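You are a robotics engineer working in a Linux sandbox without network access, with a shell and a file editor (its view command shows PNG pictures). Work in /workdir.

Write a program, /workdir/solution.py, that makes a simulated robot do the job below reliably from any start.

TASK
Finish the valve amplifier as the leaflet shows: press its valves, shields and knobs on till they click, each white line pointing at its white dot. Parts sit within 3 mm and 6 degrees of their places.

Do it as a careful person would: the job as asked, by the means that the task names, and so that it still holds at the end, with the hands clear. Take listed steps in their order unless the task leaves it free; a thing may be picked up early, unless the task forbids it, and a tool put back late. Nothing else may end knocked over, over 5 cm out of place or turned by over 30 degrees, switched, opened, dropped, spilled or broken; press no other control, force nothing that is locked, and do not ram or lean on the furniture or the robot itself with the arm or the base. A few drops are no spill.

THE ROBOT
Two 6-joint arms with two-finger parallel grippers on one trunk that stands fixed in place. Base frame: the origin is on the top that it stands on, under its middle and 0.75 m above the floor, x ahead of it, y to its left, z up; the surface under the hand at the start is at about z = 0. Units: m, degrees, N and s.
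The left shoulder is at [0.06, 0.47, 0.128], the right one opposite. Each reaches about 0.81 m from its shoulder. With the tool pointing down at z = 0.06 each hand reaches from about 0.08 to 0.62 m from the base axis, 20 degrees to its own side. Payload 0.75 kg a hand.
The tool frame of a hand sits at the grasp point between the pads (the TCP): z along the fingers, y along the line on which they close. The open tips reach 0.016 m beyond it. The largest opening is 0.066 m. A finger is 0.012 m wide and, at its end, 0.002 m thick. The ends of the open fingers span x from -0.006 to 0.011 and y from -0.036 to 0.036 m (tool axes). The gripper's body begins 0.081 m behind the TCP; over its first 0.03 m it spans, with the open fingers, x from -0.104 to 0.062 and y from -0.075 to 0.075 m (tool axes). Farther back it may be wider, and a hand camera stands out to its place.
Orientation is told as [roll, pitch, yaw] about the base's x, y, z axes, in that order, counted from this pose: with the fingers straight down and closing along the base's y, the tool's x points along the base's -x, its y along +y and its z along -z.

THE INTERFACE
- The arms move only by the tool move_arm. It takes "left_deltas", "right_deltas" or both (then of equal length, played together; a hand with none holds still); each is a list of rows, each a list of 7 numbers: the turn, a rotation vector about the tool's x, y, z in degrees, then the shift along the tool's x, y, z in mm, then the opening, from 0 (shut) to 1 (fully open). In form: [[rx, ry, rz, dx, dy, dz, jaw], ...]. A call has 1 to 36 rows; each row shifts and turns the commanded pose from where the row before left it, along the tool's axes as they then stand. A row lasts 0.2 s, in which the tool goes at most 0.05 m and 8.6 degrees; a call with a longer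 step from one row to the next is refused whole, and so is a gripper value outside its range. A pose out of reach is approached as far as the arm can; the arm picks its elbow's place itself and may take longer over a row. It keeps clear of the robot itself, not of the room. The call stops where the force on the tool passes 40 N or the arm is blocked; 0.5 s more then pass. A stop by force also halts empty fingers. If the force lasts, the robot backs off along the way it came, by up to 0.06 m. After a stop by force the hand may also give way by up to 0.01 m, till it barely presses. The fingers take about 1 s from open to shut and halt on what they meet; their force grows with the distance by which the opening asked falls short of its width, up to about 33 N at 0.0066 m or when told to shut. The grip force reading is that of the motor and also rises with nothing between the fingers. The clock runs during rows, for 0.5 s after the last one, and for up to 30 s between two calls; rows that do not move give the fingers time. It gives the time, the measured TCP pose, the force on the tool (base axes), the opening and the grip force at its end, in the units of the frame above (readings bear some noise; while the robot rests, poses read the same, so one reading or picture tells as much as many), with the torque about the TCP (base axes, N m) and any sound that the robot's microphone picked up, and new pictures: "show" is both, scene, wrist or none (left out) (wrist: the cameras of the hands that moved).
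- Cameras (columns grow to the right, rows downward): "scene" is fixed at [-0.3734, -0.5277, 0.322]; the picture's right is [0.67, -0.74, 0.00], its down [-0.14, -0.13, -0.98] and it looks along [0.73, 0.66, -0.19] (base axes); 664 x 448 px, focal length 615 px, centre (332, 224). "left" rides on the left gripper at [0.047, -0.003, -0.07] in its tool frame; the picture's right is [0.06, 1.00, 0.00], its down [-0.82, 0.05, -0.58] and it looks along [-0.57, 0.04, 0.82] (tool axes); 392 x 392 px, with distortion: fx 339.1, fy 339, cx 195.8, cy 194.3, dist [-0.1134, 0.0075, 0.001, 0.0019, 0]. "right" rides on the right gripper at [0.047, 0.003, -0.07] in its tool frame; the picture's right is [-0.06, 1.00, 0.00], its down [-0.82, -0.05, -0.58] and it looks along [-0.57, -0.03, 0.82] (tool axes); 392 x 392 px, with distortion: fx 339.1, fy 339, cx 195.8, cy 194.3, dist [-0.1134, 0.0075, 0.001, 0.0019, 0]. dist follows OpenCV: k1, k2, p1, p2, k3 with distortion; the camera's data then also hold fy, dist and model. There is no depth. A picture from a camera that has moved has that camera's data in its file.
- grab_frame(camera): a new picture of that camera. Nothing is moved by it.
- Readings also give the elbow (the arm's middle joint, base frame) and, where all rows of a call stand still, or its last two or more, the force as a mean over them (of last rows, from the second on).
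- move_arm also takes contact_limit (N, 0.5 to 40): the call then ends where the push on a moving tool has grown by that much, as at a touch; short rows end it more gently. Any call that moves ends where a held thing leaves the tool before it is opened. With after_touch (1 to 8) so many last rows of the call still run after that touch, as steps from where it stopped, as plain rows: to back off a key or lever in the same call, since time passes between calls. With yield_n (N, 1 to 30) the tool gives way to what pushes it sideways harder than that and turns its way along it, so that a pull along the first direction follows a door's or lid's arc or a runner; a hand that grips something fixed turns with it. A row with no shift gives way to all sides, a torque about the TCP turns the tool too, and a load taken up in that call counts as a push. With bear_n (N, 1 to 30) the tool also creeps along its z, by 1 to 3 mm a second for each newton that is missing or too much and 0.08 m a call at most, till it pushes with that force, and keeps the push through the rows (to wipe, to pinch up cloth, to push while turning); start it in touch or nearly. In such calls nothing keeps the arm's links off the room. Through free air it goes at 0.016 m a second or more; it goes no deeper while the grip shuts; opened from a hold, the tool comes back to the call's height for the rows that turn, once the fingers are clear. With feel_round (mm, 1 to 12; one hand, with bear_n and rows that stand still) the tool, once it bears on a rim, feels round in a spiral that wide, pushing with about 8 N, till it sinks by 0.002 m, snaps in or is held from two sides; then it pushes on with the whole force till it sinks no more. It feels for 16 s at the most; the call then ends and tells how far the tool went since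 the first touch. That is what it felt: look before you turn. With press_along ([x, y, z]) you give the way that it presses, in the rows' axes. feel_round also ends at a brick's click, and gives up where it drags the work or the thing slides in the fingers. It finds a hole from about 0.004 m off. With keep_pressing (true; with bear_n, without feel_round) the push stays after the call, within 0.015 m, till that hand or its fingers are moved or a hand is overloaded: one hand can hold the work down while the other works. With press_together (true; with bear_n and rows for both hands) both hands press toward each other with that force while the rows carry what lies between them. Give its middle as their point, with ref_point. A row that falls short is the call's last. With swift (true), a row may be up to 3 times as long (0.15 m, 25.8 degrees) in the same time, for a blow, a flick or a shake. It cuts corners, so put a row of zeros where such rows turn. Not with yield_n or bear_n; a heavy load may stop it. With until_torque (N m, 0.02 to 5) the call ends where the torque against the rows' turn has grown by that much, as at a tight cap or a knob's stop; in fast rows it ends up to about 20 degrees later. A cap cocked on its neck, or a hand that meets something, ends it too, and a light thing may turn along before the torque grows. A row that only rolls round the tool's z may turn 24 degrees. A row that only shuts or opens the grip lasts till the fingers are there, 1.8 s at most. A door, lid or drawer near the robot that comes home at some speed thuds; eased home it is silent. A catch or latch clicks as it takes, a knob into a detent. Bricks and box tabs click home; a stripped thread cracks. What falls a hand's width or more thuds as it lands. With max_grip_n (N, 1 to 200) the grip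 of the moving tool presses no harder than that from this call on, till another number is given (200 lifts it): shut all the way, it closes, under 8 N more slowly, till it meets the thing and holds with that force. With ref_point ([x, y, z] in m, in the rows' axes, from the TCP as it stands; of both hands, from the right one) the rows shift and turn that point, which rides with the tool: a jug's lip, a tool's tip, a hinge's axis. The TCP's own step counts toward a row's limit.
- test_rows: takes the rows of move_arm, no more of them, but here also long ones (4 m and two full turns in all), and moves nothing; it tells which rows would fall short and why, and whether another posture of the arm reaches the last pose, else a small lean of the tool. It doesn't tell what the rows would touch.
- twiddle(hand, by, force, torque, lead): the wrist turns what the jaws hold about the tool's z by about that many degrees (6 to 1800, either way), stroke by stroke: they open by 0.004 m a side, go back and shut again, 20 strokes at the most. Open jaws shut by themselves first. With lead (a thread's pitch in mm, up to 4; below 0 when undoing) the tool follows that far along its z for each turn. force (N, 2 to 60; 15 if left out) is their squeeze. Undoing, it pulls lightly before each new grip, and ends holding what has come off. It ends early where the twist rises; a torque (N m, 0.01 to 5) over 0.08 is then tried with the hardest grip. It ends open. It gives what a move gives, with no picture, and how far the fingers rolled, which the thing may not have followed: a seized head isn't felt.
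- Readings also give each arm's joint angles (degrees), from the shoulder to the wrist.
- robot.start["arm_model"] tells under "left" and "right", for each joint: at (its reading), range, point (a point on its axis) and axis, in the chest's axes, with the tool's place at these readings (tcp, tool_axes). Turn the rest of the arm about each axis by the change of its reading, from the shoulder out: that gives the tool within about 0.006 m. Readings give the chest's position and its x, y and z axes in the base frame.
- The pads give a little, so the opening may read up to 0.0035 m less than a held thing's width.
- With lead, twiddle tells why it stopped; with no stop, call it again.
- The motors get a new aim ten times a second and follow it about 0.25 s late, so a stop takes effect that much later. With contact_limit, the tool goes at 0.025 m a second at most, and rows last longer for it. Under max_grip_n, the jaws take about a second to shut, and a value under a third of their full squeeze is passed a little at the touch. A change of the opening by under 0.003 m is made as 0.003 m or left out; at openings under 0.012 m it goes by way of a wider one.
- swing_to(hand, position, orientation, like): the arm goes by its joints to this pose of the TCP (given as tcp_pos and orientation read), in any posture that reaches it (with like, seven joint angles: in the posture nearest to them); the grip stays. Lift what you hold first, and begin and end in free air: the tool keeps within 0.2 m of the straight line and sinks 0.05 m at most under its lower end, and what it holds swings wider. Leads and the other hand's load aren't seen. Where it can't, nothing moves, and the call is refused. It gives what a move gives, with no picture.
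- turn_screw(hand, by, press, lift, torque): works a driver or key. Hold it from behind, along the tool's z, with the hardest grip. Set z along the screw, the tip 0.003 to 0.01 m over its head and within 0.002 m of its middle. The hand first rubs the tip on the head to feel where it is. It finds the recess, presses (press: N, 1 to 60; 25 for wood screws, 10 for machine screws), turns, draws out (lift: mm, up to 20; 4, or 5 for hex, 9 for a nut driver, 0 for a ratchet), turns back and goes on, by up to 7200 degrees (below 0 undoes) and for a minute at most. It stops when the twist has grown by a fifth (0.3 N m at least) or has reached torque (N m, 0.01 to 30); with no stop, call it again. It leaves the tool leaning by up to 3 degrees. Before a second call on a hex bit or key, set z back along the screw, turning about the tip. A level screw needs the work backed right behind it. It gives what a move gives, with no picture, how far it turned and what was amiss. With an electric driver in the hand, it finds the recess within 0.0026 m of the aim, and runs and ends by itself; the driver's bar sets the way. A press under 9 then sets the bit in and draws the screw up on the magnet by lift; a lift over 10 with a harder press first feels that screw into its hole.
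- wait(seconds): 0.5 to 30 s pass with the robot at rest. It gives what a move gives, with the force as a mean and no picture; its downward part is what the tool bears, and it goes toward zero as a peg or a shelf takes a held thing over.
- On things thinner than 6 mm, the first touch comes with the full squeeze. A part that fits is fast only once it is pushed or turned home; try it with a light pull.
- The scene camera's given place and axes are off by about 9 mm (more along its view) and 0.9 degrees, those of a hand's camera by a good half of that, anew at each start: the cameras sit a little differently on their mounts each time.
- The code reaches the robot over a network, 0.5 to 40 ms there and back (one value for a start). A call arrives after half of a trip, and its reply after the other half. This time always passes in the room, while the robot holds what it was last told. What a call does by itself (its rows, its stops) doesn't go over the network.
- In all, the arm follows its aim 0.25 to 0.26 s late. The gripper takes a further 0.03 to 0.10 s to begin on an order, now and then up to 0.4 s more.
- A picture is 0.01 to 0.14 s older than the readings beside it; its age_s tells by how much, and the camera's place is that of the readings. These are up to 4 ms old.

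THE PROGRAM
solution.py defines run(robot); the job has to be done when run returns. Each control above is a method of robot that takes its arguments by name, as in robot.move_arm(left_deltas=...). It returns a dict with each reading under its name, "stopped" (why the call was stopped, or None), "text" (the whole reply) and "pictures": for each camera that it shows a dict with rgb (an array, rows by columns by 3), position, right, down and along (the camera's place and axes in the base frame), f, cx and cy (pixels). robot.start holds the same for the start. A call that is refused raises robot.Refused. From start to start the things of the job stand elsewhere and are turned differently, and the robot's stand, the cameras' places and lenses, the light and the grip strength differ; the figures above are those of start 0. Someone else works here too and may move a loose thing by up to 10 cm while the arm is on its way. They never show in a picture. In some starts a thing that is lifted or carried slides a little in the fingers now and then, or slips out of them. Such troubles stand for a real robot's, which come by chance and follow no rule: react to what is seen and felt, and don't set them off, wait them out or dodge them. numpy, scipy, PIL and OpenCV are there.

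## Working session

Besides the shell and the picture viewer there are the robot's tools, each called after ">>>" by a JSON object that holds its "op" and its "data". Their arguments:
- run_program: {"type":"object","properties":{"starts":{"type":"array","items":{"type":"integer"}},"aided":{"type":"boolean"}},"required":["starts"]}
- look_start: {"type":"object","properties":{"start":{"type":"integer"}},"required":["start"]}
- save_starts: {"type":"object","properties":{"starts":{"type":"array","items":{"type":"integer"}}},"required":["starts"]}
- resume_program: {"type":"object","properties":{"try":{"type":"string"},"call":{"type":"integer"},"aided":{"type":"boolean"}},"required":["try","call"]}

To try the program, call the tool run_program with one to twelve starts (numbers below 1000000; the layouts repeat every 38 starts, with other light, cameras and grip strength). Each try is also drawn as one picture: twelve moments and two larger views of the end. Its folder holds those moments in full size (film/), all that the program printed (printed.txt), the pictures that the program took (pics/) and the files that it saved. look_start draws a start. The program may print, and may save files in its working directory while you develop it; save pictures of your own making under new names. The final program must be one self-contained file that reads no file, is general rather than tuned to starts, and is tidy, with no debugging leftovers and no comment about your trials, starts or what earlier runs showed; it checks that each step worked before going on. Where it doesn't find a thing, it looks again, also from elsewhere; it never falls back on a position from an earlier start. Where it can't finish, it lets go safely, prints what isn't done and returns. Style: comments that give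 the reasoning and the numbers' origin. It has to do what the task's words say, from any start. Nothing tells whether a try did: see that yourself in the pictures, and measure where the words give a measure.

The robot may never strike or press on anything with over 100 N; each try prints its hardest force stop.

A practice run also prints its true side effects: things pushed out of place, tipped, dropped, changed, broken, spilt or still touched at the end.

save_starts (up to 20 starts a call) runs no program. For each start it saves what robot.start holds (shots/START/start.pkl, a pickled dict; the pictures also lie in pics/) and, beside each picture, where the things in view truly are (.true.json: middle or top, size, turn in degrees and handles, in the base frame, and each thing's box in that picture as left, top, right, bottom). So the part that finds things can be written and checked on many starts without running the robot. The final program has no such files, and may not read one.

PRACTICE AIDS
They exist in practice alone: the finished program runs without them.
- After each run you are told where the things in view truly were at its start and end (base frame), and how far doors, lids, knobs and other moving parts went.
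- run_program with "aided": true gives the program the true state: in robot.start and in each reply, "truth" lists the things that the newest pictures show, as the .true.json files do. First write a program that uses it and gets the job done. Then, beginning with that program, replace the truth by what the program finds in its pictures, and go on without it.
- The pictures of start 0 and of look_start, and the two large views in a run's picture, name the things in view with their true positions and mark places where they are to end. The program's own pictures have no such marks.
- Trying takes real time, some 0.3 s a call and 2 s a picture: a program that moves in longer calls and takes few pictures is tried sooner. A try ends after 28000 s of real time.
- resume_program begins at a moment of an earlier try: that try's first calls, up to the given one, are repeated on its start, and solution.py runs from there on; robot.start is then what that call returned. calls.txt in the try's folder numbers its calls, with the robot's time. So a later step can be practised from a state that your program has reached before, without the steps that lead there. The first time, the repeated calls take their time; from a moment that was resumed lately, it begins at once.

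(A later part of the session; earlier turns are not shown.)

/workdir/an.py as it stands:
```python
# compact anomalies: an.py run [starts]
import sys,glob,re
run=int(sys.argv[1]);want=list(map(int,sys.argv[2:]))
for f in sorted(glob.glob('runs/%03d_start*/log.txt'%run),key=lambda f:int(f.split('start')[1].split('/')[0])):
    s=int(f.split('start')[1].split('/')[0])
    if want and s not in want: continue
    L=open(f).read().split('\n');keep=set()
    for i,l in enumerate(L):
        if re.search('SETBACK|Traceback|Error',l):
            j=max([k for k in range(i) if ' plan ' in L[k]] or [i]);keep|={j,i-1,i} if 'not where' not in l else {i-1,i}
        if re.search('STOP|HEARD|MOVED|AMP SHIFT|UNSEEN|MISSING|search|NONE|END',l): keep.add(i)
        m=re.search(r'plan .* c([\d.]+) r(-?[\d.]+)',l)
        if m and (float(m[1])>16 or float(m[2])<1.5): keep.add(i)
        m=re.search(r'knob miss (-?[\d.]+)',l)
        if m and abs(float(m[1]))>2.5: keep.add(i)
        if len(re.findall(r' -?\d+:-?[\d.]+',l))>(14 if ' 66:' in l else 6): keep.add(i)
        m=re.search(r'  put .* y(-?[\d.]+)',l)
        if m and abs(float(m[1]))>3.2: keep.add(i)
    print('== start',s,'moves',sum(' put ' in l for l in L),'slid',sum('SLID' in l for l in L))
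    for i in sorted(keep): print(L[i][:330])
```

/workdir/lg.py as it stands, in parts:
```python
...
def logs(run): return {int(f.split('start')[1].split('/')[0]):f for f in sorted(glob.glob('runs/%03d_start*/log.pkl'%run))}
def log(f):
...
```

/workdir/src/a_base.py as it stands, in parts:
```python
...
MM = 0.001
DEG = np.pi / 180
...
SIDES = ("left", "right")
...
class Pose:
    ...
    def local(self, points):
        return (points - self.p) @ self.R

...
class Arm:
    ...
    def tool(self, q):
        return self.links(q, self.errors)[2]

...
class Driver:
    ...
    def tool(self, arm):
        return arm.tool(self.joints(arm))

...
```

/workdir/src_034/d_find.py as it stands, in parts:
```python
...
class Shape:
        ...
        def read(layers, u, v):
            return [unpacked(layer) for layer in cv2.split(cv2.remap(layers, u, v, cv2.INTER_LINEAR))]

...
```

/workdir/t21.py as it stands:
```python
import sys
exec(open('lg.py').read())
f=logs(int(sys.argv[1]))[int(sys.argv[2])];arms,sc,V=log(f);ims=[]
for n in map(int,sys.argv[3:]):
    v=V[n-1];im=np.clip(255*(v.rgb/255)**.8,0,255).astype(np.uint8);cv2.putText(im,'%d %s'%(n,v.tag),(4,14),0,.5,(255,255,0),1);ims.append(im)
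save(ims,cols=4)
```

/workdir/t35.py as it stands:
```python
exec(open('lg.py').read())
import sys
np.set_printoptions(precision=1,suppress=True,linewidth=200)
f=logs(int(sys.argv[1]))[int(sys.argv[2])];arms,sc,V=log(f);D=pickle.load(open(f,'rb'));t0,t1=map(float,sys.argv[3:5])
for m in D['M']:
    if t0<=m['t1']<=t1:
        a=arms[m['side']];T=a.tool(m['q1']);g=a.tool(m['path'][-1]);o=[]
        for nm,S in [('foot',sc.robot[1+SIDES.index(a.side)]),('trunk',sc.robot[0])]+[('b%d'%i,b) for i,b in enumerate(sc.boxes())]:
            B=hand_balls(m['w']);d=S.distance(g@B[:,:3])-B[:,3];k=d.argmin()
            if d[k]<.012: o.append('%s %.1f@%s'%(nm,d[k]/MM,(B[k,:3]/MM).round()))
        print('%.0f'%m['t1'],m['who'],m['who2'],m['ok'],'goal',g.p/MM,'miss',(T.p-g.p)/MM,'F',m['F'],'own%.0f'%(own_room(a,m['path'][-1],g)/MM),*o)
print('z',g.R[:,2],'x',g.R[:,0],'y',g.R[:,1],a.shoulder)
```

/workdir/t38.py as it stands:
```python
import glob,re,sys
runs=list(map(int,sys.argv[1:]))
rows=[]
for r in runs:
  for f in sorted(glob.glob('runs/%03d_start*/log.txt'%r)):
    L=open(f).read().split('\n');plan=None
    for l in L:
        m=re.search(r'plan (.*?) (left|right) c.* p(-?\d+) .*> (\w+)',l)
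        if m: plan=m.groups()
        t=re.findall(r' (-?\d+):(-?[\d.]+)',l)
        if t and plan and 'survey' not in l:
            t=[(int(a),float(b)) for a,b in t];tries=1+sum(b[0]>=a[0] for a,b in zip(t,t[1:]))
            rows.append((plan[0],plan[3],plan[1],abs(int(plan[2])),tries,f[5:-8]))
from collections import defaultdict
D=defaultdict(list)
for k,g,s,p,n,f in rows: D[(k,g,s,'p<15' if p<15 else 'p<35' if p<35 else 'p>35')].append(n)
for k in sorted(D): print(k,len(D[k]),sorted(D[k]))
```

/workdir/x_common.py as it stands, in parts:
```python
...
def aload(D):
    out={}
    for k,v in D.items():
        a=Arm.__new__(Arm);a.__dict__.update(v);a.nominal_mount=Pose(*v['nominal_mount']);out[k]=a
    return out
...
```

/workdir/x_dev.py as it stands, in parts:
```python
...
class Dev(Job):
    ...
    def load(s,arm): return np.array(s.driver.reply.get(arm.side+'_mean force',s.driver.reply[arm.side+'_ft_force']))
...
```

```bash
cd /workdir; python3 an.py 35 | cut -c1-300; python3 t38.py 35
```

```text
== start 2 moves 22 slid 0
 818 114    pre-0.32
 818 114 SETBACK a short valve is not where it was
1408 200   MOVED valve board [-2.  2.  0.] -1.0
1474 213 plan tall valve left c20.4 r3.0 h4 b10 p-88 roll193 g4.0 > LIE [433. 265.  15.] cpu 239
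1858 252    [hover e-0.9,-0.0,-0.2 t0/0] 65:62.9 56:49.3 42:38.6 32:28.7 22:18.9 12:12.3 5:5.5 [down w36.0 e-1.3,0.3,0.6 t0/1]
2028 267    [hover e-0.6,-0.6,0.1 t0/1] 65:62.3 55:51.9 45:42.3 35:31.5 24:22.2 15:17.9 11:8.8 2:1.1 [down w35.0 e0.3,-0.2,0.2 t0/1]
2086 274 plan knob right c37.9 r3.7 h12 b11 p34 roll280 g8.0 > UP [151. -47.   9.] cpu 283
2298 298 plan knob left c15.4 r1.3 h10 b10 p-20 roll207 g4.8 > GOAL [376.  82.  61.] cpu 303
2437 316 plan knob left c16.3 r0.7 h10 b11 p-21 roll205 g3.8 > GOAL [314.  82.  61.] cpu 316
2465 320 plan knob right c66.6 r-2.7 h11 b13 p116 roll325 g5.3 > LIE [156. 140.  12.] cpu 322
2572 334 plan knob right c41.2 r3.8 h11 b10 p90 roll328 g6.1 > LIE [ 425. -215.   12.] cpu 331
2653 344 plan knob right c17.4 r3.2 h11 b12 p-55 roll211 g5.0 > UP [168. 231.   9.] cpu 339
2760 354 plan knob left c34.0 r4.0 h12 b12 p90 roll89 g4.5 > LIE [395. 159.  12.] cpu 347
2843 364 plan knob left c48.0 r3.5 h9 b13 p94 roll74 g4.1 > LIE [294. 168.  12.] cpu 355
2937 374 plan knob left c48.2 r-2.3 h9 b13 p42 roll59 g2.1 > UP [164. 329.   9.] cpu 362
2963 375    pre0.39
2963 375 SETBACK the fingers met something beside a knob
3015 386 plan knob left c51.5 r0.2 h12 b13 p-71 roll259 g1.2 > LIE [ 146. -166.   12.] cpu 369
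3106 396 plan knob right c44.3 r-0.2 h12 b13 p-63 roll119 g0.5 > UP [ 290. -168.   17.] cpu 378
3171 401   HEARD thud
3206 406 examine knob [ 296. -173.   -6.] n 4 q0.03 f1  e-36.2,-226.3,-66.7 t56/88 GONE
3206 406 SETBACK a knob is not where it was
3363 439 search
3629 491 searched []
3696 505 examine knob [229. -55.  50.] n 8 q0.12 f8  e-103.0,-108.1,-11.1 t37/88 GONE
3696 505 SETBACK a knob is not where it was
3883 542 search
4320 627 searched []
4371 637 examine knob [353. -71.  21.] n 4 q0.02 f9  e21.3,-123.8,-40.2 t40/88 GONE
4371 637 SETBACK a knob is not where it was
4378 637 END 1
== start 5 moves 23 slid 0
 752  99 plan short valve left c35.1 r3.1 h6 b8 p-110 roll236 g3.4 > LIE [146. -73.  15.] cpu 131
1833 216    [hover e0.2,0.3,1.2 t0/1] 65:65.7 59:60.8 54:54.1 47:48.9 42:42.4 35:37.4 30:32.1 25:27.9 21:23.4 16:18.6 12:12.7 6:7.2 2:4.0 [down w35.3 e-0.1,-0.5,1.4 t0/0]
2079 237    [hover e0.5,-0.8,-0.0 t0/0] 65:65.0 58:53.9 47:45.4 38:34.8 28:27.7 21:17.0 10:13.1 8:5.5 2:2.5 [down w36.0 e0.3,-1.0,-0.8 t1/2]
2128 244 plan knob right c23.9 r3.7 h12 b9 p33 roll-1 g5.3 > UP [152. -20.   9.] cpu 299
2294 264 knob miss 2.8 2.9/1.18 2.8/1.11 2.2/0.94 e0.0,-0.0,0.0 t0/0 y-3.0
2326 268 plan knob right c36.5 r3.3 h8 b10 p109 roll270 g4.4 > LIE [ 337. -272.   12.] cpu 314
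2591 302 plan knob right c32.5 r4.1 h9 b9 p-88 roll121 g5.3 > LIE [ 444. -126.   12.] cpu 338
2861 332 END 0
== start 7 moves 19 slid 0
 496  72 plan short valve left c31.7 r-0.6 h42 b12 p-66 roll238 g1.8 > UP [264. 246.  45.] cpu 92
 553  80 plan short valve left c18.7 r2.3 h17 b10 p-94 roll251 g4.0 > LIE [355. 331.  15.] cpu 111
 884 119 plan short valve left c18.2 r4.0 h4 b8 p91 roll62 g4.5 > LIE [164. 193.  15.] cpu 162
1318 173 plan tall valve left c16.8 r2.6 h67 b9 p-110 roll257 g3.1 > LIE [204. 316.  15.] cpu 228
1789 222    [hover e0.4,0.3,-0.0 t0/0] 65:60.5 53:49.3 42:38.1 31:29.2 22:20.9 14:15.1 8:10.5 4:4.8 [down w36.0 e-0.3,-0.2,-0.3 t0/0]
2032 243    [hover e-0.3,-0.0,0.2 t0/0] 65:64.3 57:55.8 49:50.8 44:43.8 37:36.6 30:29.7 23:24.3 17:19.0 12:13.6 7:9.6 3:5.4 [down w35.7 e-1.1,0.3,0.6 t0/0]
2311 282 plan knob right c31.8 r4.3 h10 b9 p91 roll270 g6.2 > LIE [ 438. -221.   12.] cpu 321
2538 312 END 0
== start 8 moves 14 slid 2
 670  96 plan short valve left c16.4 r4.0 h4 b6 p-99 roll90 g4.6 > LIE [454. 476.  15.] cpu 111
1137 150   MOVED valve board [-1. -3.  0.] 1.0
1166 154   HEARD pop
1167 155   put e0.0,-0.0,-1.0 t0/0 y-4.0 CLICKED
1331 168   MOVED valve board [ 3. -3.  0.] -1.0
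1436 180   HEARD pop
1570 191    [hover e-0.2,1.5,-1.5 t0/0] 65:67.2 60:60.0 53:52.1 45:47.2 40:39.0 32:29.5 23:22.4 15:13.2 6:8.8 2:0.7 [down w35.7 e-0.2,0.4,-1.7 t0/3]
1631 198 plan shield left c7.7 r4.3 h21 b7 p-106 roll141 g4.8 > LIE [427. 366.  18.] cpu 227
1678 199    pre0.18
1678 199 SETBACK the fingers met something beside a shield
1895 218    [hover e0.3,-0.5,-0.5 t0/1] 65:62.8 56:55.6 49:47.5 40:40.6 34:31.4 24:23.0 16:14.2 7:5.3 [down w35.7 e0.4,-1.7,-0.1 t1/3]
1960 225 plan knob left c1.3 r4.8 h11 b11 p4 roll219 g5.1 > GOAL [252. 212.  61.] cpu 256
2031 230    SLID[-0.6  0.  -0.7],0 [L2.5 c0.83 e0.0,-0.3,-0.6 t0/1 y-1.9] [L-0.3 c0.86 e0.5,-0.3,-0.4 t0/2 y0.3] 8:10.6 8:10.0 3:8.6 8:5.8 2:3.7 SLID[ 0.4  0.  -8. ],3 [L-6.8 c0.69 e-2.1,-0.4,6.3 t2/7 y5.0]
2031 230 SETBACK a knob has slid so that the hand has no room
2091 238 plan knob left c0.7 r4.8 h12 b10 p12 roll58 g5.4 > GOAL [252. 212.  61.] cpu 260
2117 239    pre0.34
2117 239 SETBACK the fingers met something beside a knob
2156 244 plan knob left c0.9 r4.5 h12 b10 p11 roll70 g8.6 > GOAL [252. 212.  61.] cpu 263
2229 250   HEARD pop
2259 253    push knob left F14:14 F18:15 F22:25 F26:29 F30:37 F33:38 d[-1.3 -1.6 -3. ] h-3.0 e-6.1,18.0,2.0 t0/0 y-23.0
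2259 253 SETBACK a knob doesn't go home
2266 255    push short valve left  hnan e-0.0,1.0,0.0 t0/0 y-1.0
2266 255 SETBACK the hand can't get at a short valve
2271 257    push short valve left  hnan e-0.0,1.0,0.0 t0/0 y-1.0
2271 257 SETBACK the hand can't get at a short valve
2276 259    push short valve left  hnan e-0.0,1.0,0.0 t0/0 y-1.0
2276 259 SETBACK the hand can't get at a short valve
2280 261    push short valve left  hnan e-0.0,1.0,0.0 t0/0 y-1.0
2280 261 SETBACK the hand can't get at a short valve

Traceback (most recent call last):
  File "solution.py", line 2097, in work
    self.note("SETBACK", setback)
  File "solution.py", line 2224, in note
    if s.nset>7 or s.driver.reply['clock']>5500: raise RuntimeError('too many setbacks')
                                                 ^^^^^^^^^^^^^^^^^^^^^^^^^^^^^^^^^^^^^^^
RuntimeError: too many setbacks
2292 261 END 3
== start 10 moves 14 slid 0
 622  85 plan tall valve left c18.5 r2.6 h4 b8 p89 roll-1 g3.7 > LIE [168. 171.  15.] cpu 112
1344 159    [hover e0.2,0.0,0.9 t1/0] 65:64.8 58:60.6 54:55.6 49:51.2 44:45.1 38:40.3 33:33.0 26:26.4 19:20.5 13:15.0 8:10.9 4:5.2 [down w35.9 e0.5,-0.3,0.2 t0/0]
1585 180    [hover e0.7,0.6,0.6 t0/0] 65:64.3 57:56.5 49:49.9 43:41.0 34:32.7 26:24.6 18:15.5 8:7.3 2:1.6 [down w35.3 e-0.1,-0.2,0.5 t0/1]
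1696 193   put e0.0,0.0,0.0 t0/0 y-5.0 CLICKED
1717 197 knob miss 5.1 4.8/1.08 5.3/1.05 5.2/1.12 e0.0,0.0,0.0 t0/0 y-5.0
2018 233 END 0
== start 13 moves 14 slid 0
 618  85 plan tall valve left c18.0 r3.0 h5 b7 p93 roll88 g3.3 > LIE [439. 362.  15.] cpu 108
1155 146   MOVED valve board [-3.  1.  0.] 0.0
1337 167    [hover e0.1,0.2,0.3 t0/0] 65:59.0 52:46.6 40:33.9 27:22.1 15:13.2 6:6.3 2:4.7 [down w35.0 e-0.3,0.1,-0.0 t0/1]
1575 188    [hover e0.8,0.0,0.6 t0/0] 65:64.6 58:58.8 52:51.8 45:44.6 38:37.5 31:30.8 24:23.8 17:17.9 11:11.9 5:6.1 2:3.0 [down w35.0 e-0.2,-0.1,0.4 t0/0]
1742 206 knob miss -3.2 -4.0/1.15 -2.3/1.03 -2.6/1.07 e0.0,0.0,0.0 t0/0 y2.0
1937 234 END 0
== start 17 moves 15 slid 0
 852 106   MOVED valve board [-2.  2.  0.] 0.0
1002 129 plan tall valve left c19.1 r3.5 h4 b9 p89 roll311 g3.5 > LIE [458. 268.  15.] cpu 154
1486 179    [hover e0.4,0.2,-0.5 t0/0] 65:64.9 58:56.9 50:48.8 42:40.4 33:32.1 25:24.5 18:15.9 9:6.5 2:4.1 [down w35.1 e0.1,-0.3,0.1 t1/3]
1743 200    [hover e-0.2,0.6,0.4 t1/1] 65:62.6 56:52.2 45:43.2 36:32.8 26:25.4 18:17.6 11:14.4 9:12.1 5:4.0 [down w35.1 e0.1,0.7,-0.7 t0/2]
2096 246 END 0
== start 19 moves 16 slid 0
1099 140   MOVED valve board [-2.  2.  0.] 1.0
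1440 173    [hover e0.9,0.4,-0.2 t0/0] 65:61.4 54:50.2 43:40.3 33:33.4 26:26.4 19:20.3 13:14.3 7:8.5 2:2.5 [down w35.9 e0.2,-0.0,0.5 t0/2]
2033 249 END 0
== start 27 moves 18 slid 0
 636  92 plan short valve left c40.2 r2.3 h6 b7 p-107 roll256 g3.8 > LIE [145. -30.  15.] cpu 110
 665  93    pre0.14
 665  93 SETBACK the fingers met something beside a short valve
 714 102 plan short valve left c17.8 r3.2 h5 b8 p94 roll100 g4.1 > LIE [282. 281.  15.] cpu 131
1186 157   MOVED valve board [-3.  4.  0.] 0.0
1722 215    [hover e-0.0,-0.7,0.3 t0/0] 65:65.1 58:59.7 53:55.5 48:50.8 44:46.7 40:39.9 33:33.4 26:27.8 21:21.2 14:15.0 8:9.5 2:3.6 [down w35.8 e-0.2,-0.1,-0.2 t0/0]
1926 236    [hover e-0.5,0.5,-0.1 t0/1] 65:60.3 53:49.0 42:37.4 30:26.1 19:15.8 9:8.5 2:3.0 [down w35.3 e-0.2,-0.1,0.5 t0/1]
2350 291 END 0
== start 28 moves 16 slid 1
 809 107 plan tall valve left c18.6 r3.0 h5 b9 p-95 roll72 g4.3 > LIE [400. 365.  15.] cpu 131
1562 182    [hover e0.1,-0.3,0.0 t0/0] 65:65.0 58:57.8 51:51.5 45:45.1 38:38.2 31:30.9 24:23.8 17:16.7 10:10.0 3:4.1 [down w35.7 e0.3,-0.8,-0.2 t0/0]
1814 217 plan knob right c42.4 r2.5 h8 b10 p105 roll267 g5.7 > LIE [ 195. -190.   12.] cpu 242
1834 218   STOP ['grasp', 'sink', 'slide'] stopped in row 5 (right hand): the force on the tool passed its limit at 46 N (the readings are from after the [ 55.  16. 103.  13.  46. 135.] True
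1834 218    pre0.31
1834 218 SETBACK stopped in row 5 (right hand): the force on the tool passed its limit at 46 N (the readings are from after the stop); the commanded pose is now the measured one
1895 229 plan knob left c92.4 r-3.1 h8 b11 p87 roll259 g2.4 > LIE [301. 379.  12.] cpu 251
2175 259 END 0
== start 29 moves 14 slid 2
 939 124 plan tall valve left c19.5 r4.2 h4 b7 p-107 roll253 g5.7 > LIE [418. 374.  15.] cpu 142
1200 152   MOVED valve board [-2.  2.  0.] 0.0
1335 164    [hover e0.6,-2.5,1.2 t0/7] 65:70.0 65:59.3 52:50.6 44:42.1 35:34.8 28:26.7 20:22.1 15:13.8 7:6.1 2:3.4 [down w34.8 e-0.0,-0.9,2.6 t1/1]
1584 185    [hover e0.4,-0.2,-0.7 t0/0] 65:64.2 57:56.3 49:48.2 41:40.8 34:33.3 26:26.3 19:18.0 11:10.0 3:3.4 [down w35.5 e0.6,0.3,0.3 t0/0]
1961 231 END 0
== start 36 moves 13 slid 1
1159 147    [hover e0.3,-0.6,0.7 t0/0] 65:62.4 55:52.5 46:42.7 36:32.7 26:22.9 16:14.0 7:5.0 [down w35.9 e-0.9,-0.5,0.5 t0/0]
1437 173    SLID[-2.5  0.   1.1],4 [hover e-1.6,2.8,1.6 t4/2] [hover e-1.0,2.6,1.7 t0/6] 65:60.5 54:52.2 45:43.1 36:33.4 26:25.2 18:16.8 10:8.5 2:1.8 [down w34.7 e-0.9,2.3,-0.0 t0/3]
1803 219 END 0
('knob', 'GOAL', 'left', 'p<15') 7 [1, 1, 1, 1, 1, 1, 3]
('knob', 'GOAL', 'left', 'p<35') 3 [1, 1, 1]
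('knob', 'GOAL', 'left', 'p>35') 1 [1]
('knob', 'GOAL', 'right', 'p<15') 19 [1, 1, 1, 1, 1, 1, 1, 1, 1, 1, 1, 1, 1, 1, 1, 1, 1, 1, 3]
('knob', 'GOAL', 'right', 'p<35') 3 [1, 1, 3]
('knob', 'LIE', 'right', 'p>35') 1 [1]
('shield', 'GOAL', 'left', 'p<15') 4 [1, 1, 1, 1]
('shield', 'GOAL', 'left', 'p<35') 4 [1, 1, 1, 1]
('shield', 'GOAL', 'left', 'p>35') 2 [1, 1]
('shield', 'GOAL', 'right', 'p<15') 5 [1, 1, 1, 1, 1]
('shield', 'GOAL', 'right', 'p<35') 5 [1, 1, 1, 1, 1]
('shield', 'GOAL', 'right', 'p>35') 4 [1, 1, 1, 2]
('short valve', 'GOAL', 'left', 'p<15') 24 [1, 1, 1, 1, 1, 1, 1, 1, 1, 1, 1, 1, 1, 1, 1, 1, 1, 1, 1, 1, 1, 1, 1, 2]
('short valve', 'UP', 'left', 'p<35') 2 [1, 1]
('short valve', 'UP', 'left', 'p>35') 14 [1, 1, 1, 1, 1, 1, 1, 1, 1, 1, 1, 1, 1, 1]
('tall valve', 'GOAL', 'left', 'p<15') 20 [1, 1, 1, 1, 1, 1, 1, 1, 1, 1, 1, 1, 1, 1, 1, 1, 1, 1, 2, 3]
('tall valve', 'GOAL', 'left', 'p<35') 2 [1, 1]
('tall valve', 'GOAL', 'right', 'p<35') 2 [1, 1]
('tall valve', 'UP', 'left', 'p<15') 1 [3]
('tall valve', 'UP', 'left', 'p>35') 19 [1, 1, 1, 1, 1, 1, 1, 1, 1, 1, 1, 1, 1, 1, 1, 1, 1, 1, 3]
```

```bash
cd /workdir; awk '$1>=1100' runs/035_start8/log.txt | grep -v " amp \[" | cut -c1-330 | head -52
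```

```text
1107 149 examine tall valve [266. 330.  57.] n 4 q0.19 f460 l0.28 e-0.2,-0.6,-0.5 t0/0 y-0.8 
1107 149 plan tall valve left c0.0 r5.9 h56 b0 p0 roll180 g5.9 > GOAL [310. 124.  99.] cpu 161
1137 150   MOVED valve board [-1. -3.  0.] 1.0
1138 151    pre0.18 [closed w27.0 e-0.6,0.4,-0.4 t0/2 y-0.8]
1166 154   HEARD pop
1166 154    [L-2.3 c0.60 e-0.4,-0.1,-0.8 t0/2 y-0.8] 8:10.0 3:2.0 [L0.3 c0.61 e-0.6,0.3,-1.0 t0/2 y-3.7] F14:15 F18:19 <snap> F22:25 d[-0.5  1.2 -2.5] [pressed w27.0 e-0.2,-0.4,-1.5 t1/1 y-3.2] <pop>
1167 155   put e0.0,-0.0,-1.0 t0/0 y-4.0 CLICKED
1198 157    push tall valve left F14:12 F18:21 <snap> F22:24 d[ 0.6 -0.9  0.7] h0.7 e0.0,-0.0,0.0 t0/0 y-4.0
1233 161 examine tall valve [386. 290.  15.] n 4 q0.15 f362  e-0.3,-0.4,0.4 t90/90 
1252 165 board [-0.18 -1.38] e [0.07 0.52]
1252 165 plan tall valve left c6.4 r4.6 h61 b7 p48 roll270 g5.8 > UP [335. 393.  58.] cpu 183
1295 167    pre0.22 [closed w27.0 e-0.3,-0.4,0.5 t90/91]
1331 168   MOVED valve board [ 3. -3.  0.] -1.0
1334 169    [hover e0.4,0.1,0.3 t1/2] 8:12.3 8:11.6 8:5.4 [down w26.6 e0.5,-0.4,0.6 t0/6 y126.8]
1335 170   put e-3.6,4.2,-0.0 t0/0 
1362 175 examine tall valve [338. 389.  57.] n 4 q0.23 f372 l0.62 e-0.8,0.1,-0.9 t0/0 y-0.0 
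1362 175 plan tall valve left c0.0 r5.1 h79 b5 p-3 roll180 g5.1 > GOAL [311.  75.  99.] cpu 190
1388 177    pre0.27 [closed w27.0 e-1.1,-0.4,-0.9 t0/0 y-0.0]
1436 180   HEARD pop
1436 180    [L1.4 c0.70 e0.6,0.4,-0.6 t0/1 y0.1] 8:12.4 8:12.2 8:8.7 2:4.4 [L-0.8 c0.74 e0.7,-0.2,-0.2 t0/0 y1.3] F14:12 <snap> F18:22 d[ 0.8 -0.8 -5.1] [pressed w27.0 e1.2,-0.4,-1.2 t1/1 y-0.1] <pop>
1437 181   put e-0.0,0.0,-1.0 t0/0 y-1.0 CLICKED
1467 183    push tall valve left F14:16 F18:20 <snap> F22:24 d[ 1.  -3.3  0.1] h0.1 e-0.0,0.0,0.0 t0/0 y0.0
1499 187 examine shield [ 351. -108.   45.] n 4 q0.23 f222  e-0.3,0.3,-1.0 t0/0 
1499 187 plan shield left c1.2 r4.4 h48 b5 p-23 roll297 g5.6 > GOAL [310. 175.  88.] cpu 201
1539 189    pre0.27 [closed w36.1 e0.2,1.1,-0.9 t0/0]
1570 191    [hover e-0.2,1.5,-1.5 t0/0] 65:67.2 60:60.0 53:52.1 45:47.2 40:39.0 32:29.5 23:22.4 15:13.2 6:8.8 2:0.7 [down w35.7 e-0.2,0.4,-1.7 t0/3]
1571 192   put e0.0,0.0,-1.0 t0/0 
1592 193    push shield left F14:13 F18:22 <snap> F22:22 d[-0.7 -1.4  0.3] h0.3 e0.0,0.0,0.0 t0/0
1631 198 examine shield [395. -51.  23.] n 4 q0.29 f118  e-0.6,-0.3,-0.7 t101/100 
1631 198 plan shield left c7.7 r4.3 h21 b7 p-106 roll141 g4.8 > LIE [427. 366.  18.] cpu 227
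1678 199    pre0.18
1678 199 SETBACK the fingers met something beside a shield
1720 204 examine shield [395. -51.  23.] n 4 q0.25 f79  e-0.8,-0.4,-0.9 t101/100 
1720 204 plan shield left c9.1 r4.2 h20 b7 p103 roll319 g5.1 > LIE [452. 452.  18.] cpu 246
1780 206    pre0.07 [closed w36.1 e0.1,-0.5,-0.5 t101/99]
1806 208    [hover e-0.7,0.3,-1.4 t90/89] [down w36.1 e-0.3,-0.2,-1.0 t90/89]
1807 209   put e-3.2,0.7,0.2 t90/90 
1829 214 examine shield [454. 451.  18.] n 4 q0.25 f103  e-1.1,-0.2,-0.1 t90/90 
1829 214 plan shield left c5.2 r3.3 h53 b9 p40 roll257 g4.5 > GOAL [310. 225.  88.] cpu 251
1860 216    pre0.22 [closed w36.1 e-1.1,0.3,-0.6 t90/90]
1895 218    [hover e0.3,-0.5,-0.5 t0/1] 65:62.8 56:55.6 49:47.5 40:40.6 34:31.4 24:23.0 16:14.2 7:5.3 [down w35.7 e0.4,-1.7,-0.1 t1/3]
1896 219   put e0.0,-0.0,-1.0 t0/0 
1927 220    push shield left F14:11 F18:19 <snap> F22:23 d[-1.1 -1.5 -0. ] h-0.0 e0.0,-0.0,0.0 t0/0
1960 225 examine knob [255. -75.  16.] n 4 q0.33 f2 l0.70 e-0.4,0.2,-0.9 t0/0 y1.8 
1960 225 plan knob left c1.3 r4.8 h11 b11 p4 roll219 g5.1 > GOAL [252. 212.  61.] cpu 256
1995 227    pre0.33 [closed w20.5 e0.4,0.2,-0.8 t0/0 y1.8]
2031 230    SLID[-0.6  0.  -0.7],0 [L2.5 c0.83 e0.0,-0.3,-0.6 t0/1 y-1.9] [L-0.3 c0.86 e0.5,-0.3,-0.4 t0/2 y0.3] 8:10.6 8:10.0 3:8.6 8:5.8 2:3.7 SLID[ 0.4  0.  -8. ],3 [L-6.8 c0.69 e-2.1,-0.4,6.3 t2/7 y5.0]
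2031 230 SETBACK a knob has slid so that the hand has no room
2060 232    [hover e2.6,0.7,6.6 t0/4] [down w18.6 e1.8,1.1,5.8 t2/2 y-1.9]
2061 233   put e-3.5,17.2,-0.9 t0/0 
2091 238 examine knob [258. -92.  17.] n 4 q0.35 f158 l0.75 e0.0,0.3,-0.4 t0/0 y-0.7 
2091 238 plan knob left c0.7 r4.8 h12 b10 p12 roll58 g5.4 > GOAL [252. 212.  61.] cpu 260
```

```bash
cd /workdir; export OMP_NUM_THREADS=1 OPENBLAS_NUM_THREADS=1; awk '$1>=2091 && $1<2262' runs/035_start8/log.txt | cut -c1-400; python3 t35.py 35 8 2195 2232 | cut -c1-110; python3 t21.py 35 8 227 228 229 230 246 247 248 249 250 251 252 253
```

```text
2091 238 examine knob [258. -92.  17.] n 4 q0.35 f158 l0.75 e0.0,0.3,-0.4 t0/0 y-0.7 
2091 238 plan knob left c0.7 r4.8 h12 b10 p12 roll58 g5.4 > GOAL [252. 212.  61.] cpu 260
2117 239    pre0.34
2117 239 SETBACK the fingers met something beside a knob
2124 240 amp [0.26 0.03]
2156 244 examine knob [258. -92.  16.] n 4 q0.32 f137 l0.68 e-0.3,0.4,-0.8 t0/0 y0.8 
2156 244 plan knob left c0.9 r4.5 h12 b10 p11 roll70 g8.6 > GOAL [252. 212.  61.] cpu 263
2191 246    pre0.32 [closed w20.1 e0.5,0.2,-0.7 t1/0 y1.8]
2229 250   HEARD pop
2234 251    SLID[-2.7  0.   1.6],6 [L5.1 c1.13 e-2.0,-0.3,-1.3 t6/5 y-7.0] [L0.7 c1.12 e-2.3,-0.5,-2.3 t0/10 y-2.0] 8:9.5 3:1.8 [L-8.2 c0.88 e2.7,0.3,-7.3 t2/38] SLID[-2.7  0.   7. ],9 [L0.3 c0.90 e3.2,0.3,-15.4 t7/41] F14:12 F18:25 F22:28 F26:33 F30:34 F33:30 <pop> d[ 0.8 -3.4 -9.8] [pressed w17.9 e4.2,0.9,-21.1 t8/49]
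2235 252   put e-2.1,18.0,1.0 t0/7 y-3.0 
2259 253    push knob left F14:14 F18:15 F22:25 F26:29 F30:37 F33:38 d[-1.3 -1.6 -3. ] h-3.0 e-6.1,18.0,2.0 t0/0 y-23.0
2259 253 SETBACK a knob doesn't go home
2198 go approach True goal [238.  206.  141.3] miss [-1.1 -5.1 -2.8] F [-1.2  1.4 -2.3] own175
2200 go approach True goal [253.7 212.7 103.1] miss [-0.8 -6.3 -3.8] F [ 0.   0.7 -1.8] own177
2202 go approach True goal [254.2 212.6 105.6] miss [-0.2 -6.4 -2.8] F [ 0.4 -0.3 -0.2] own176
2205 slide lower True goal [254.2 212.6 105.6] miss [-0.1 -5.2 -2.8] F [ 0.5 -1.   0.1] own176
2206 slide sink True goal [254.2 212.6 101.6] miss [ 0.1 -6.   0.2] F [-0.4  0.5  1. ] own175
2208 slide sink True goal [254.1 216.6  97.4] miss [ 0.8 -6.2 -1.5] F [ 0.3 -1.1  0.1] own173
2209 slide sink True goal [253.6 216.6  94.6] miss [ 0.9 -6.3  0.5] F [-0.4  0.1  3. ] own173
2210 slide sink True goal [253.3 216.6  86.5] miss [ 1.9 -6.2  2.1] F [0.1 1.7 8. ] own173
2212 slide sink True goal [253.3 216.6  81.6] miss [ 4.6 -5.9  5.8] F [-2.8  4.8 11.7] own173
2213 slide sink True goal [253.3 216.6  78.6] miss [ 6.6 -5.9  7.4] F [-0.2  5.6 13.2] own173
2215 slide sink True goal [253.3 216.6  75.6] miss [11.4 -4.5  5.3] F [5.5 2.1 7.6] own173 b0 9.4@[-3. 12. 16.
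2218 slide straighten True goal [266.2 210.5  79.8] miss [ 3.7 -2.8 -1.5] F [0.8 2.4 1.6] own183
z [ 0.3  0.1 -0.9] x [0.8 0.4 0.3] y [ 0.5 -0.9  0. ] [0.1 0.5 0.1]
```

View /workdir/v/a.png

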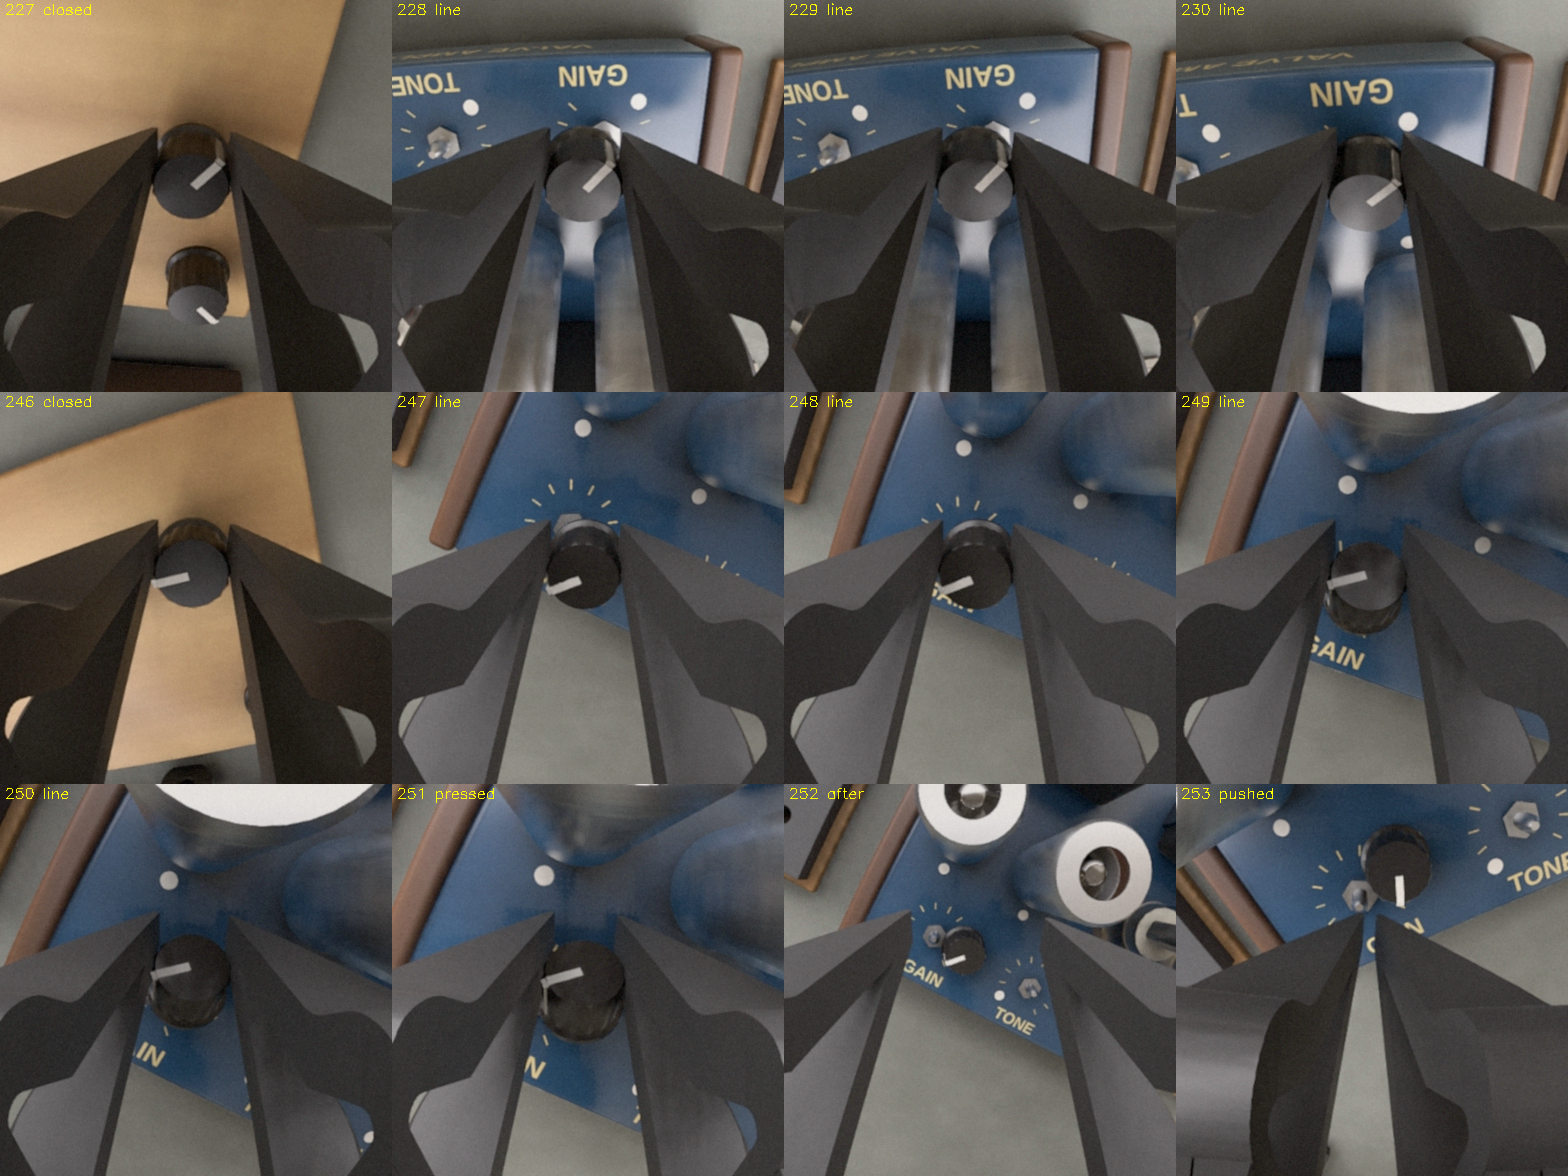

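```bash
cd /workdir; export OMP_NUM_THREADS=1 OPENBLAS_NUM_THREADS=1; cat > t42.py <<'E'
exec(open('lg.py').read())
import sys
np.set_printoptions(precision=1,suppress=True,linewidth=200)
f=logs(int(sys.argv[1]))[int(sys.argv[2])];arms,sc,V=log(f);D=pickle.load(open(f,'rb'));t0,t1=map(float,sys.argv[3:5]);st=int(sys.argv[5]) if len(sys.argv)>5 else 1
for m in [m for m in D['M'] if t0<=m['t1']<=t1][::st]:
    a=arms[m['side']];T=a.tool(m['q1']);g=a.tool(m['path'][-1])
    print('%.0f'%m['t1'],m['side'][0],m['who'],m['who2'],'' if m['ok'] else 'STOP',(m['path'][-1]/DEG).round().astype(int),'dq',(m['q1']-m['path'][-1])/DEG,'miss',(T.p-g.p)/MM,'toolmiss',g.local(T.p)/MM)
E
python3 t42.py 35 8 1560 2200 7; ls runs/035_start8; grep -n -i -E "reach|clear|short|limit" runs/035_start8/calls.txt | head
```

```text
1561 l slide sink  [ 47  -4 119   8  45 -25] dq [ 0.6  0.3 -0.  -0.2 -0.9  1.1] miss [-0.4 -4.5 -0.6] toolmiss [-3.2 -2.4  2.1]
1578 l settle push_home  [50  7 96 -1 78 46] dq [ 0.2  0.4 -0.3  0.1 -0.3  0.4] miss [ 0.1 -3.4 -0.9] toolmiss [-0.1 -3.4  0.9]
1600 l go use  [  0 -30 100   0 105   0] dq [ 1.2 -1.2  1.2  0.3 -0.5  1.7] miss [-4.5 -5.1 -1.7] toolmiss [ 5.  -4.8  1.2]
1628 r go view_of  [ 61  32  69 -17  82  79] dq [-0.   0.4  0.   0.   0.1 -0.1] miss [-0.3 -0.5 -3.3] toolmiss [ 1.1 -0.3  3.2]
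1671 l slide sink  [59 50 44 -2 76 64] dq [ 0.1  0.3 -2.1  0.   0.5  0.1] miss [ 2.3 -5.3  8.6] toolmiss [-2.3 -7.  -7.4]
1682 l go view_of  [ 54  36  47   5 104  68] dq [ 0.1  1.4 -0.9  0.2 -0.   0.6] miss [ 1.1 -3.7 -7.5] toolmiss [-0.9 -4.3  7.2]
1710 r go view_of  [  58    4  126 -101   24  -80] dq [ 0.2 -0.3  0.1  0.4  0.2 -0.5] miss [-1.3  0.2  1.9] toolmiss [ 1.3 -0.4 -1.9]
1760 l settle grasp  [  58   48   46    2   77 -118] dq [ 0.2  1.3 -2.1  0.   0.8  0.3] miss [ 0.  -4.6 -1.5] toolmiss [-0.7  4.1  2.3]
1770 l slide sink  [  58   50   50    2   71 -118] dq [ 0.   0.7 -2.1 -0.1  0.7  0.3] miss [ 2.8 -4.4  4.3] toolmiss [ 2.3  5.5 -3.2]
1788 l go approach  [  9   4  97 -12  74 -56] dq [ 0.5  0.2  0.6 -0.1 -0.4  1. ] miss [-1.4 -3.4 -4.3] toolmiss [-2.9 -3.6  3.4]
1799 l settle put  [ 11  23  98 -12  70 -62] dq [ 0.2  0.1  0.3  0.2 -0.1  0. ] miss [-2.  -1.9 -2.1] toolmiss [-1.8 -2.3  1.8]
1828 l go view_of  [ 29 -14 146 -89  44 -67] dq [ 1.4  0.8 -0.1  0.2  1.1  1.2] miss [-1.  -5.1 -2.1] toolmiss [-2.9  4.5 -1.5]
1848 l slide sink  [ -24   19  121   64   62 -152] dq [ 0.6  0.   0.8  0.6 -0.3 -0.1] miss [-2.5 -5.3 -2.5] toolmiss [-1.7 -4.3  4.4]
1860 l slide withdraw  [ -24   13  123   63   64 -148] dq [ 0.4  0.2  0.9  0.9 -0.7 -0.6] miss [-1.6 -3.3 -3.8] toolmiss [ 0.7 -3.2  4.1]
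1879 l slide sink  [ 28 -20 129  38  48 111] dq [ 1.1  0.3  0.2  0.1 -0.9  0.9] miss [-2.3 -4.8 -1.8] toolmiss [1.8 3.6 3.9]
1888 l slide sink  [ 28 -14 136  47  39  98] dq [ 1.4  0.6  0.2  0.7 -1.7  0.6] miss [-0.8 -5.8 -2.8] toolmiss [2.2 2.5 5.6]
1915 l settle push_home  [  45    0  105   -1   76 -108] dq [ 0.3  0.3  0.   0.1 -0.3  0.5] miss [-1.  -2.4 -2.3] toolmiss [-2.   1.6  2.3]
1945 r go view_of  [ 57  -4 124  26  50  17] dq [ 0.7 -0.3  0.3 -0.4 -0.1  0.8] miss [-3.9 -0.2 -0.4] toolmiss [3.7 1.2 0.8]
1976 l settle grasp  [ 70  49  46   0  84 158] dq [ 0.2  1.1 -2.8  0.   1.   0.1] miss [ 0.4 -5.9  3.9] toolmiss [ 6.1 -0.2 -3.5]
1986 l slide sink  [ 70  49  52   0  78 158] dq [ 0.1  1.1 -2.8 -0.1  0.6  0. ] miss [ 2.6 -7.9  4.1] toolmiss [ 8.2 -2.4 -3.6]
2001 l go approach  [ 52   0 116   2  69  42] dq [ 0.9  0.9 -0.5  0.1 -0.6  0.9] miss [-1.7 -7.  -2.7] toolmiss [ 0.9 -7.2  2.8]
2012 l slide sink  [ 52   1 119   2  64  40] dq [ 0.6 -0.3 -1.   0.2 -0.   0.9] miss [ 0.6 -7.4  6.2] toolmiss [-1.2 -7.2 -6.3]
2022 l slide lower  [ 53  -1 117   2  68  41] dq [ 0.7  0.8 -0.2  0.2 -1.   0.9] miss [-0.9 -5.9 -3.9] toolmiss [-0.1 -6.   3.9]
2035 l go approach  [ 57 -11 120   3  66  46] dq [ 0.3  1.  -0.4  0.2 -0.8  0.2] miss [ 0.9 -5.6 -2.7] toolmiss [-1.4 -5.   3.4]
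2052 l settle put  [ 71  55  41  -2  86 -77] dq [ 0.1  1.3 -3.6  0.1  1.1  0.3] miss [ 1.7 -7.9  5.5] toolmiss [-3.1  7.4 -5.6]
2080 r go view_of  [ 63   4 117   7  51  12] dq [-0.2 -0.2  0.1  0.2  0.4 -0.3] miss [-0.6 -2.   0.6] toolmiss [ 1.8 -0.8 -1. ]
2113 l settle grasp  [ 67  51  42   9  82 117] dq [ 0.3  1.6 -3.4  0.2  1.3  0.4] miss [-1.  -6.7  2.5] toolmiss [ 6.5 -3.1 -1.2]
2130 r go view_of  [ 24 -17 108  25  80  -4] dq [ 0.   0.4 -0.6 -0.1  0.6  0.3] miss [0.8 0.3 1.3] toolmiss [-1.1  0.4 -1. ]
2156 r go view_of  [70 22 91 -5 79 64] dq [-0.1 -0.1  0.3  0.1  0.  -0.2] miss [ 0.  -1.8 -0.5] toolmiss [ 0.3 -1.7  0.8]
2176 l slide sink  [ 68  48  50   7  76 130] dq [ 0.1  1.9 -2.8  0.3  1.  -0. ] miss [ 0.1 -5.7 -4.1] toolmiss [ 4.4 -2.3  5. ]
2186 l settle grasp  [ 68  51  49   7  74 130] dq [ 0.   1.  -2.4  0.1  0.4  0.1] miss [ 2.3 -6.8  3.4] toolmiss [ 6.  -4.7 -2.4]
calls.txt
film
film.png
log.pkl
log.txt
pics
printed.txt
solution.py
```

```bash
cd /workdir; export OMP_NUM_THREADS=1 OPENBLAS_NUM_THREADS=1; cat > t43.py <<'E'
exec(open('lg.py').read())
import sys
np.set_printoptions(precision=1,suppress=True,linewidth=200)
for s,f in sorted(logs(int(sys.argv[1])).items()):
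    D=pickle.load(open(f,'rb'));arms=aload(D['arms'])
    for side in SIDES:
        a=arms[side];M=[m for m in D['M'] if m['side']==side and m['ok'] and m['who']=='go']
        E=np.array([(a.tool(m['q1']).p-a.tool(m['path'][-1]).p)/MM for m in M]);T=np.array([m['t1'] for m in M])
        print(s,side[0],' '.join('%.0f:%s'%(T[c].mean(),np.median(E[c],0).round().astype(int)) for c in np.array_split(np.arange(len(M)),6)))
E
python3 t43.py 35; head -c 600 runs/035_start8/calls.txt
```

```text
2 l 268:[-1  0  0] 711:[-2  0 -1] 1177:[-2  1 -1] 1698:[-1  1 -1] 2646:[-1 -1 -1] 3440:[-2 -3 -1]
2 r 921:[-2 -1 -1] 2318:[ 0 -1  1] 3215:[-1 -1  2] 3605:[-1 -1  4] 3948:[-2  0  3] 4253:[-2 -1  4]
5 l 203:[0 1 0] 531:[ 0  1 -1] 841:[ 0  0 -1] 1154:[ 0  0 -2] 1468:[ 0 -2 -2] 1980:[ 0 -2 -3]
5 r 193:[0 0 1] 1141:[ 0  0 -1] 2019:[ 0  1 -1] 2326:[-1  0 -3] 2557:[ 0  0 -3] 2767:[ 1  1 -4]
7 l 201:[-1  0  1] 454:[0 1 0] 705:[-1  1  0] 981:[ 0  1 -1] 1245:[-1  1 -1] 1554:[-1  1 -1]
7 r 164:[0 0 1] 928:[ 0 -1  0] 1832:[0 0 0] 2072:[-1  1  1] 2264:[0 1 2] 2451:[0 0 1]
8 l 225:[ 1 -3 -2] 496:[ 0 -3 -3] 768:[ 0 -4 -2] 1078:[ 0 -4 -2] 1457:[-1 -5 -3] 2033:[-1 -5 -2]
8 r 141:[ 0  0 -1] 214:[-1  0  1] 1119:[ 0 -1 -1] 1651:[-1 -1  1] 1896:[-1  0  1] 2130:[-1 -1  0]
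10 l 182:[0 0 0] 419:[ 0 -1 -1] 626:[ 0 -1 -2] 839:[ 0 -1 -2] 1006:[ 0 -1 -2] 1607:[ 0 -1 -2]
10 r 175:[0 0 2] 729:[0 0 1] 1347:[-1  0  2] 1596:[0 0 3] 1806:[0 1 2] 1959:[0 0 2]
13 l 194:[-1  0  0] 445:[-1 -1 -1] 632:[ 0 -2 -2] 829:[-1 -2 -2] 998:[-1 -2 -3] 1317:[-1 -2  0]
13 r 167:[0 0 0] 679:[ 0  0 -1] 1331:[-1  0  0] 1565:[-2  1  0] 1758:[-2  0 -1] 1874:[-2  0 -1]
17 l 171:[ 1  1 -1] 444:[ 1  2 -1] 672:[ 2  1 -1] 913:[ 1  1 -2] 1157:[ 1  1 -2] 1638:[ 1  2 -2]
17 r 187:[-1  0  1] 719:[0 0 1] 1526:[0 0 1] 1687:[0 0 3] 1895:[-1  1  2] 2041:[-1  1  1]
19 l 130:[-1  1  1] 345:[-1  0 -1] 534:[-1 -1 -1] 724:[-1  0 -2] 908:[-1  1 -1] 1164:[-1  1 -1]
19 r 151:[-1  0  0] 952:[-1  0  0] 1432:[0 0 0] 1615:[-1 -1 -1] 1792:[-1  0 -1] 1952:[-1  0 -1]
27 l 172:[0 0 1] 404:[ 0  1 -1] 627:[0 2 0] 840:[-1  2 -1] 1066:[-1  3 -1] 1355:[0 1 0]
27 r 143:[0 0 1] 1231:[-1  0  1] 1650:[-1  1  2] 1851:[0 1 2] 2084:[0 1 0] 2263:[0 1 2]
28 l 193:[0 0 0] 486:[ 0  1 -2] 708:[ 0  1 -1] 942:[0 1 0] 1577:[1 0 1] 2077:[1 0 1]
28 r 178:[0 0 0] 638:[ 0  0 -2] 1273:[ 0  0 -1] 1545:[0 1 0] 1787:[ 0  1 -1] 1869:[ 0  0 -1]
29 l 204:[-1  0  0] 455:[0 0 0] 661:[ 0  1 -1] 863:[ 0  1 -2] 1072:[ 1  1 -1] 1535:[ 1  2 -3]
29 r 157:[0 0 0] 505:[-1 -1  0] 1349:[ 0 -1 -1] 1602:[ 0  0 -1] 1804:[ 1  0 -1] 1912:[1 1 0]
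36 l 205:[ 0 -1  0] 490:[ 0  0 -1] 742:[ 0  1 -3] 997:[-1  1 -3] 1357:[ 0  1 -2] 1681:[-1  0 -1]
36 r 108:[-1  0  0] 185:[-1  0 -1] 215:[0 0 1] 515:[-2  0 -1] 1261:[-1  0  0] 1502:[-1  0 -1]
1 0.8 s swing_to
2 1.5 s swing_to
3 4.1 s move_arm
4 6.2 s move_arm
5 9.8 s move_arm
6 10.6 s move_arm
7 13.5 s move_arm
8 14.2 s move_arm
9 22.2 s move_arm
10 27.6 s move_arm
11 28.3 s move_arm
12 36.5 s move_arm
13 44.2 s move_arm
14 46.5 s move_arm
15 47.3 s move_arm
16 50.7 s move_arm
17 51.4 s move_arm
18 59.0 s move_arm
19 66.5 s move_arm
20 67.3 s move_arm
21 70.6 s move_arm
22 71.3 s move_arm
23 76.4 s move_arm
24 77.1 s move_arm
25 85.3 s move_arm
26 88.0 s move_arm
27 88.8 s move_arm
28 91.4 s move_arm
29 92.1 s move_arm
30 97.6 s move_arm
31 102.7 s move_arm
32 104.5 s move_arm
33 1
```

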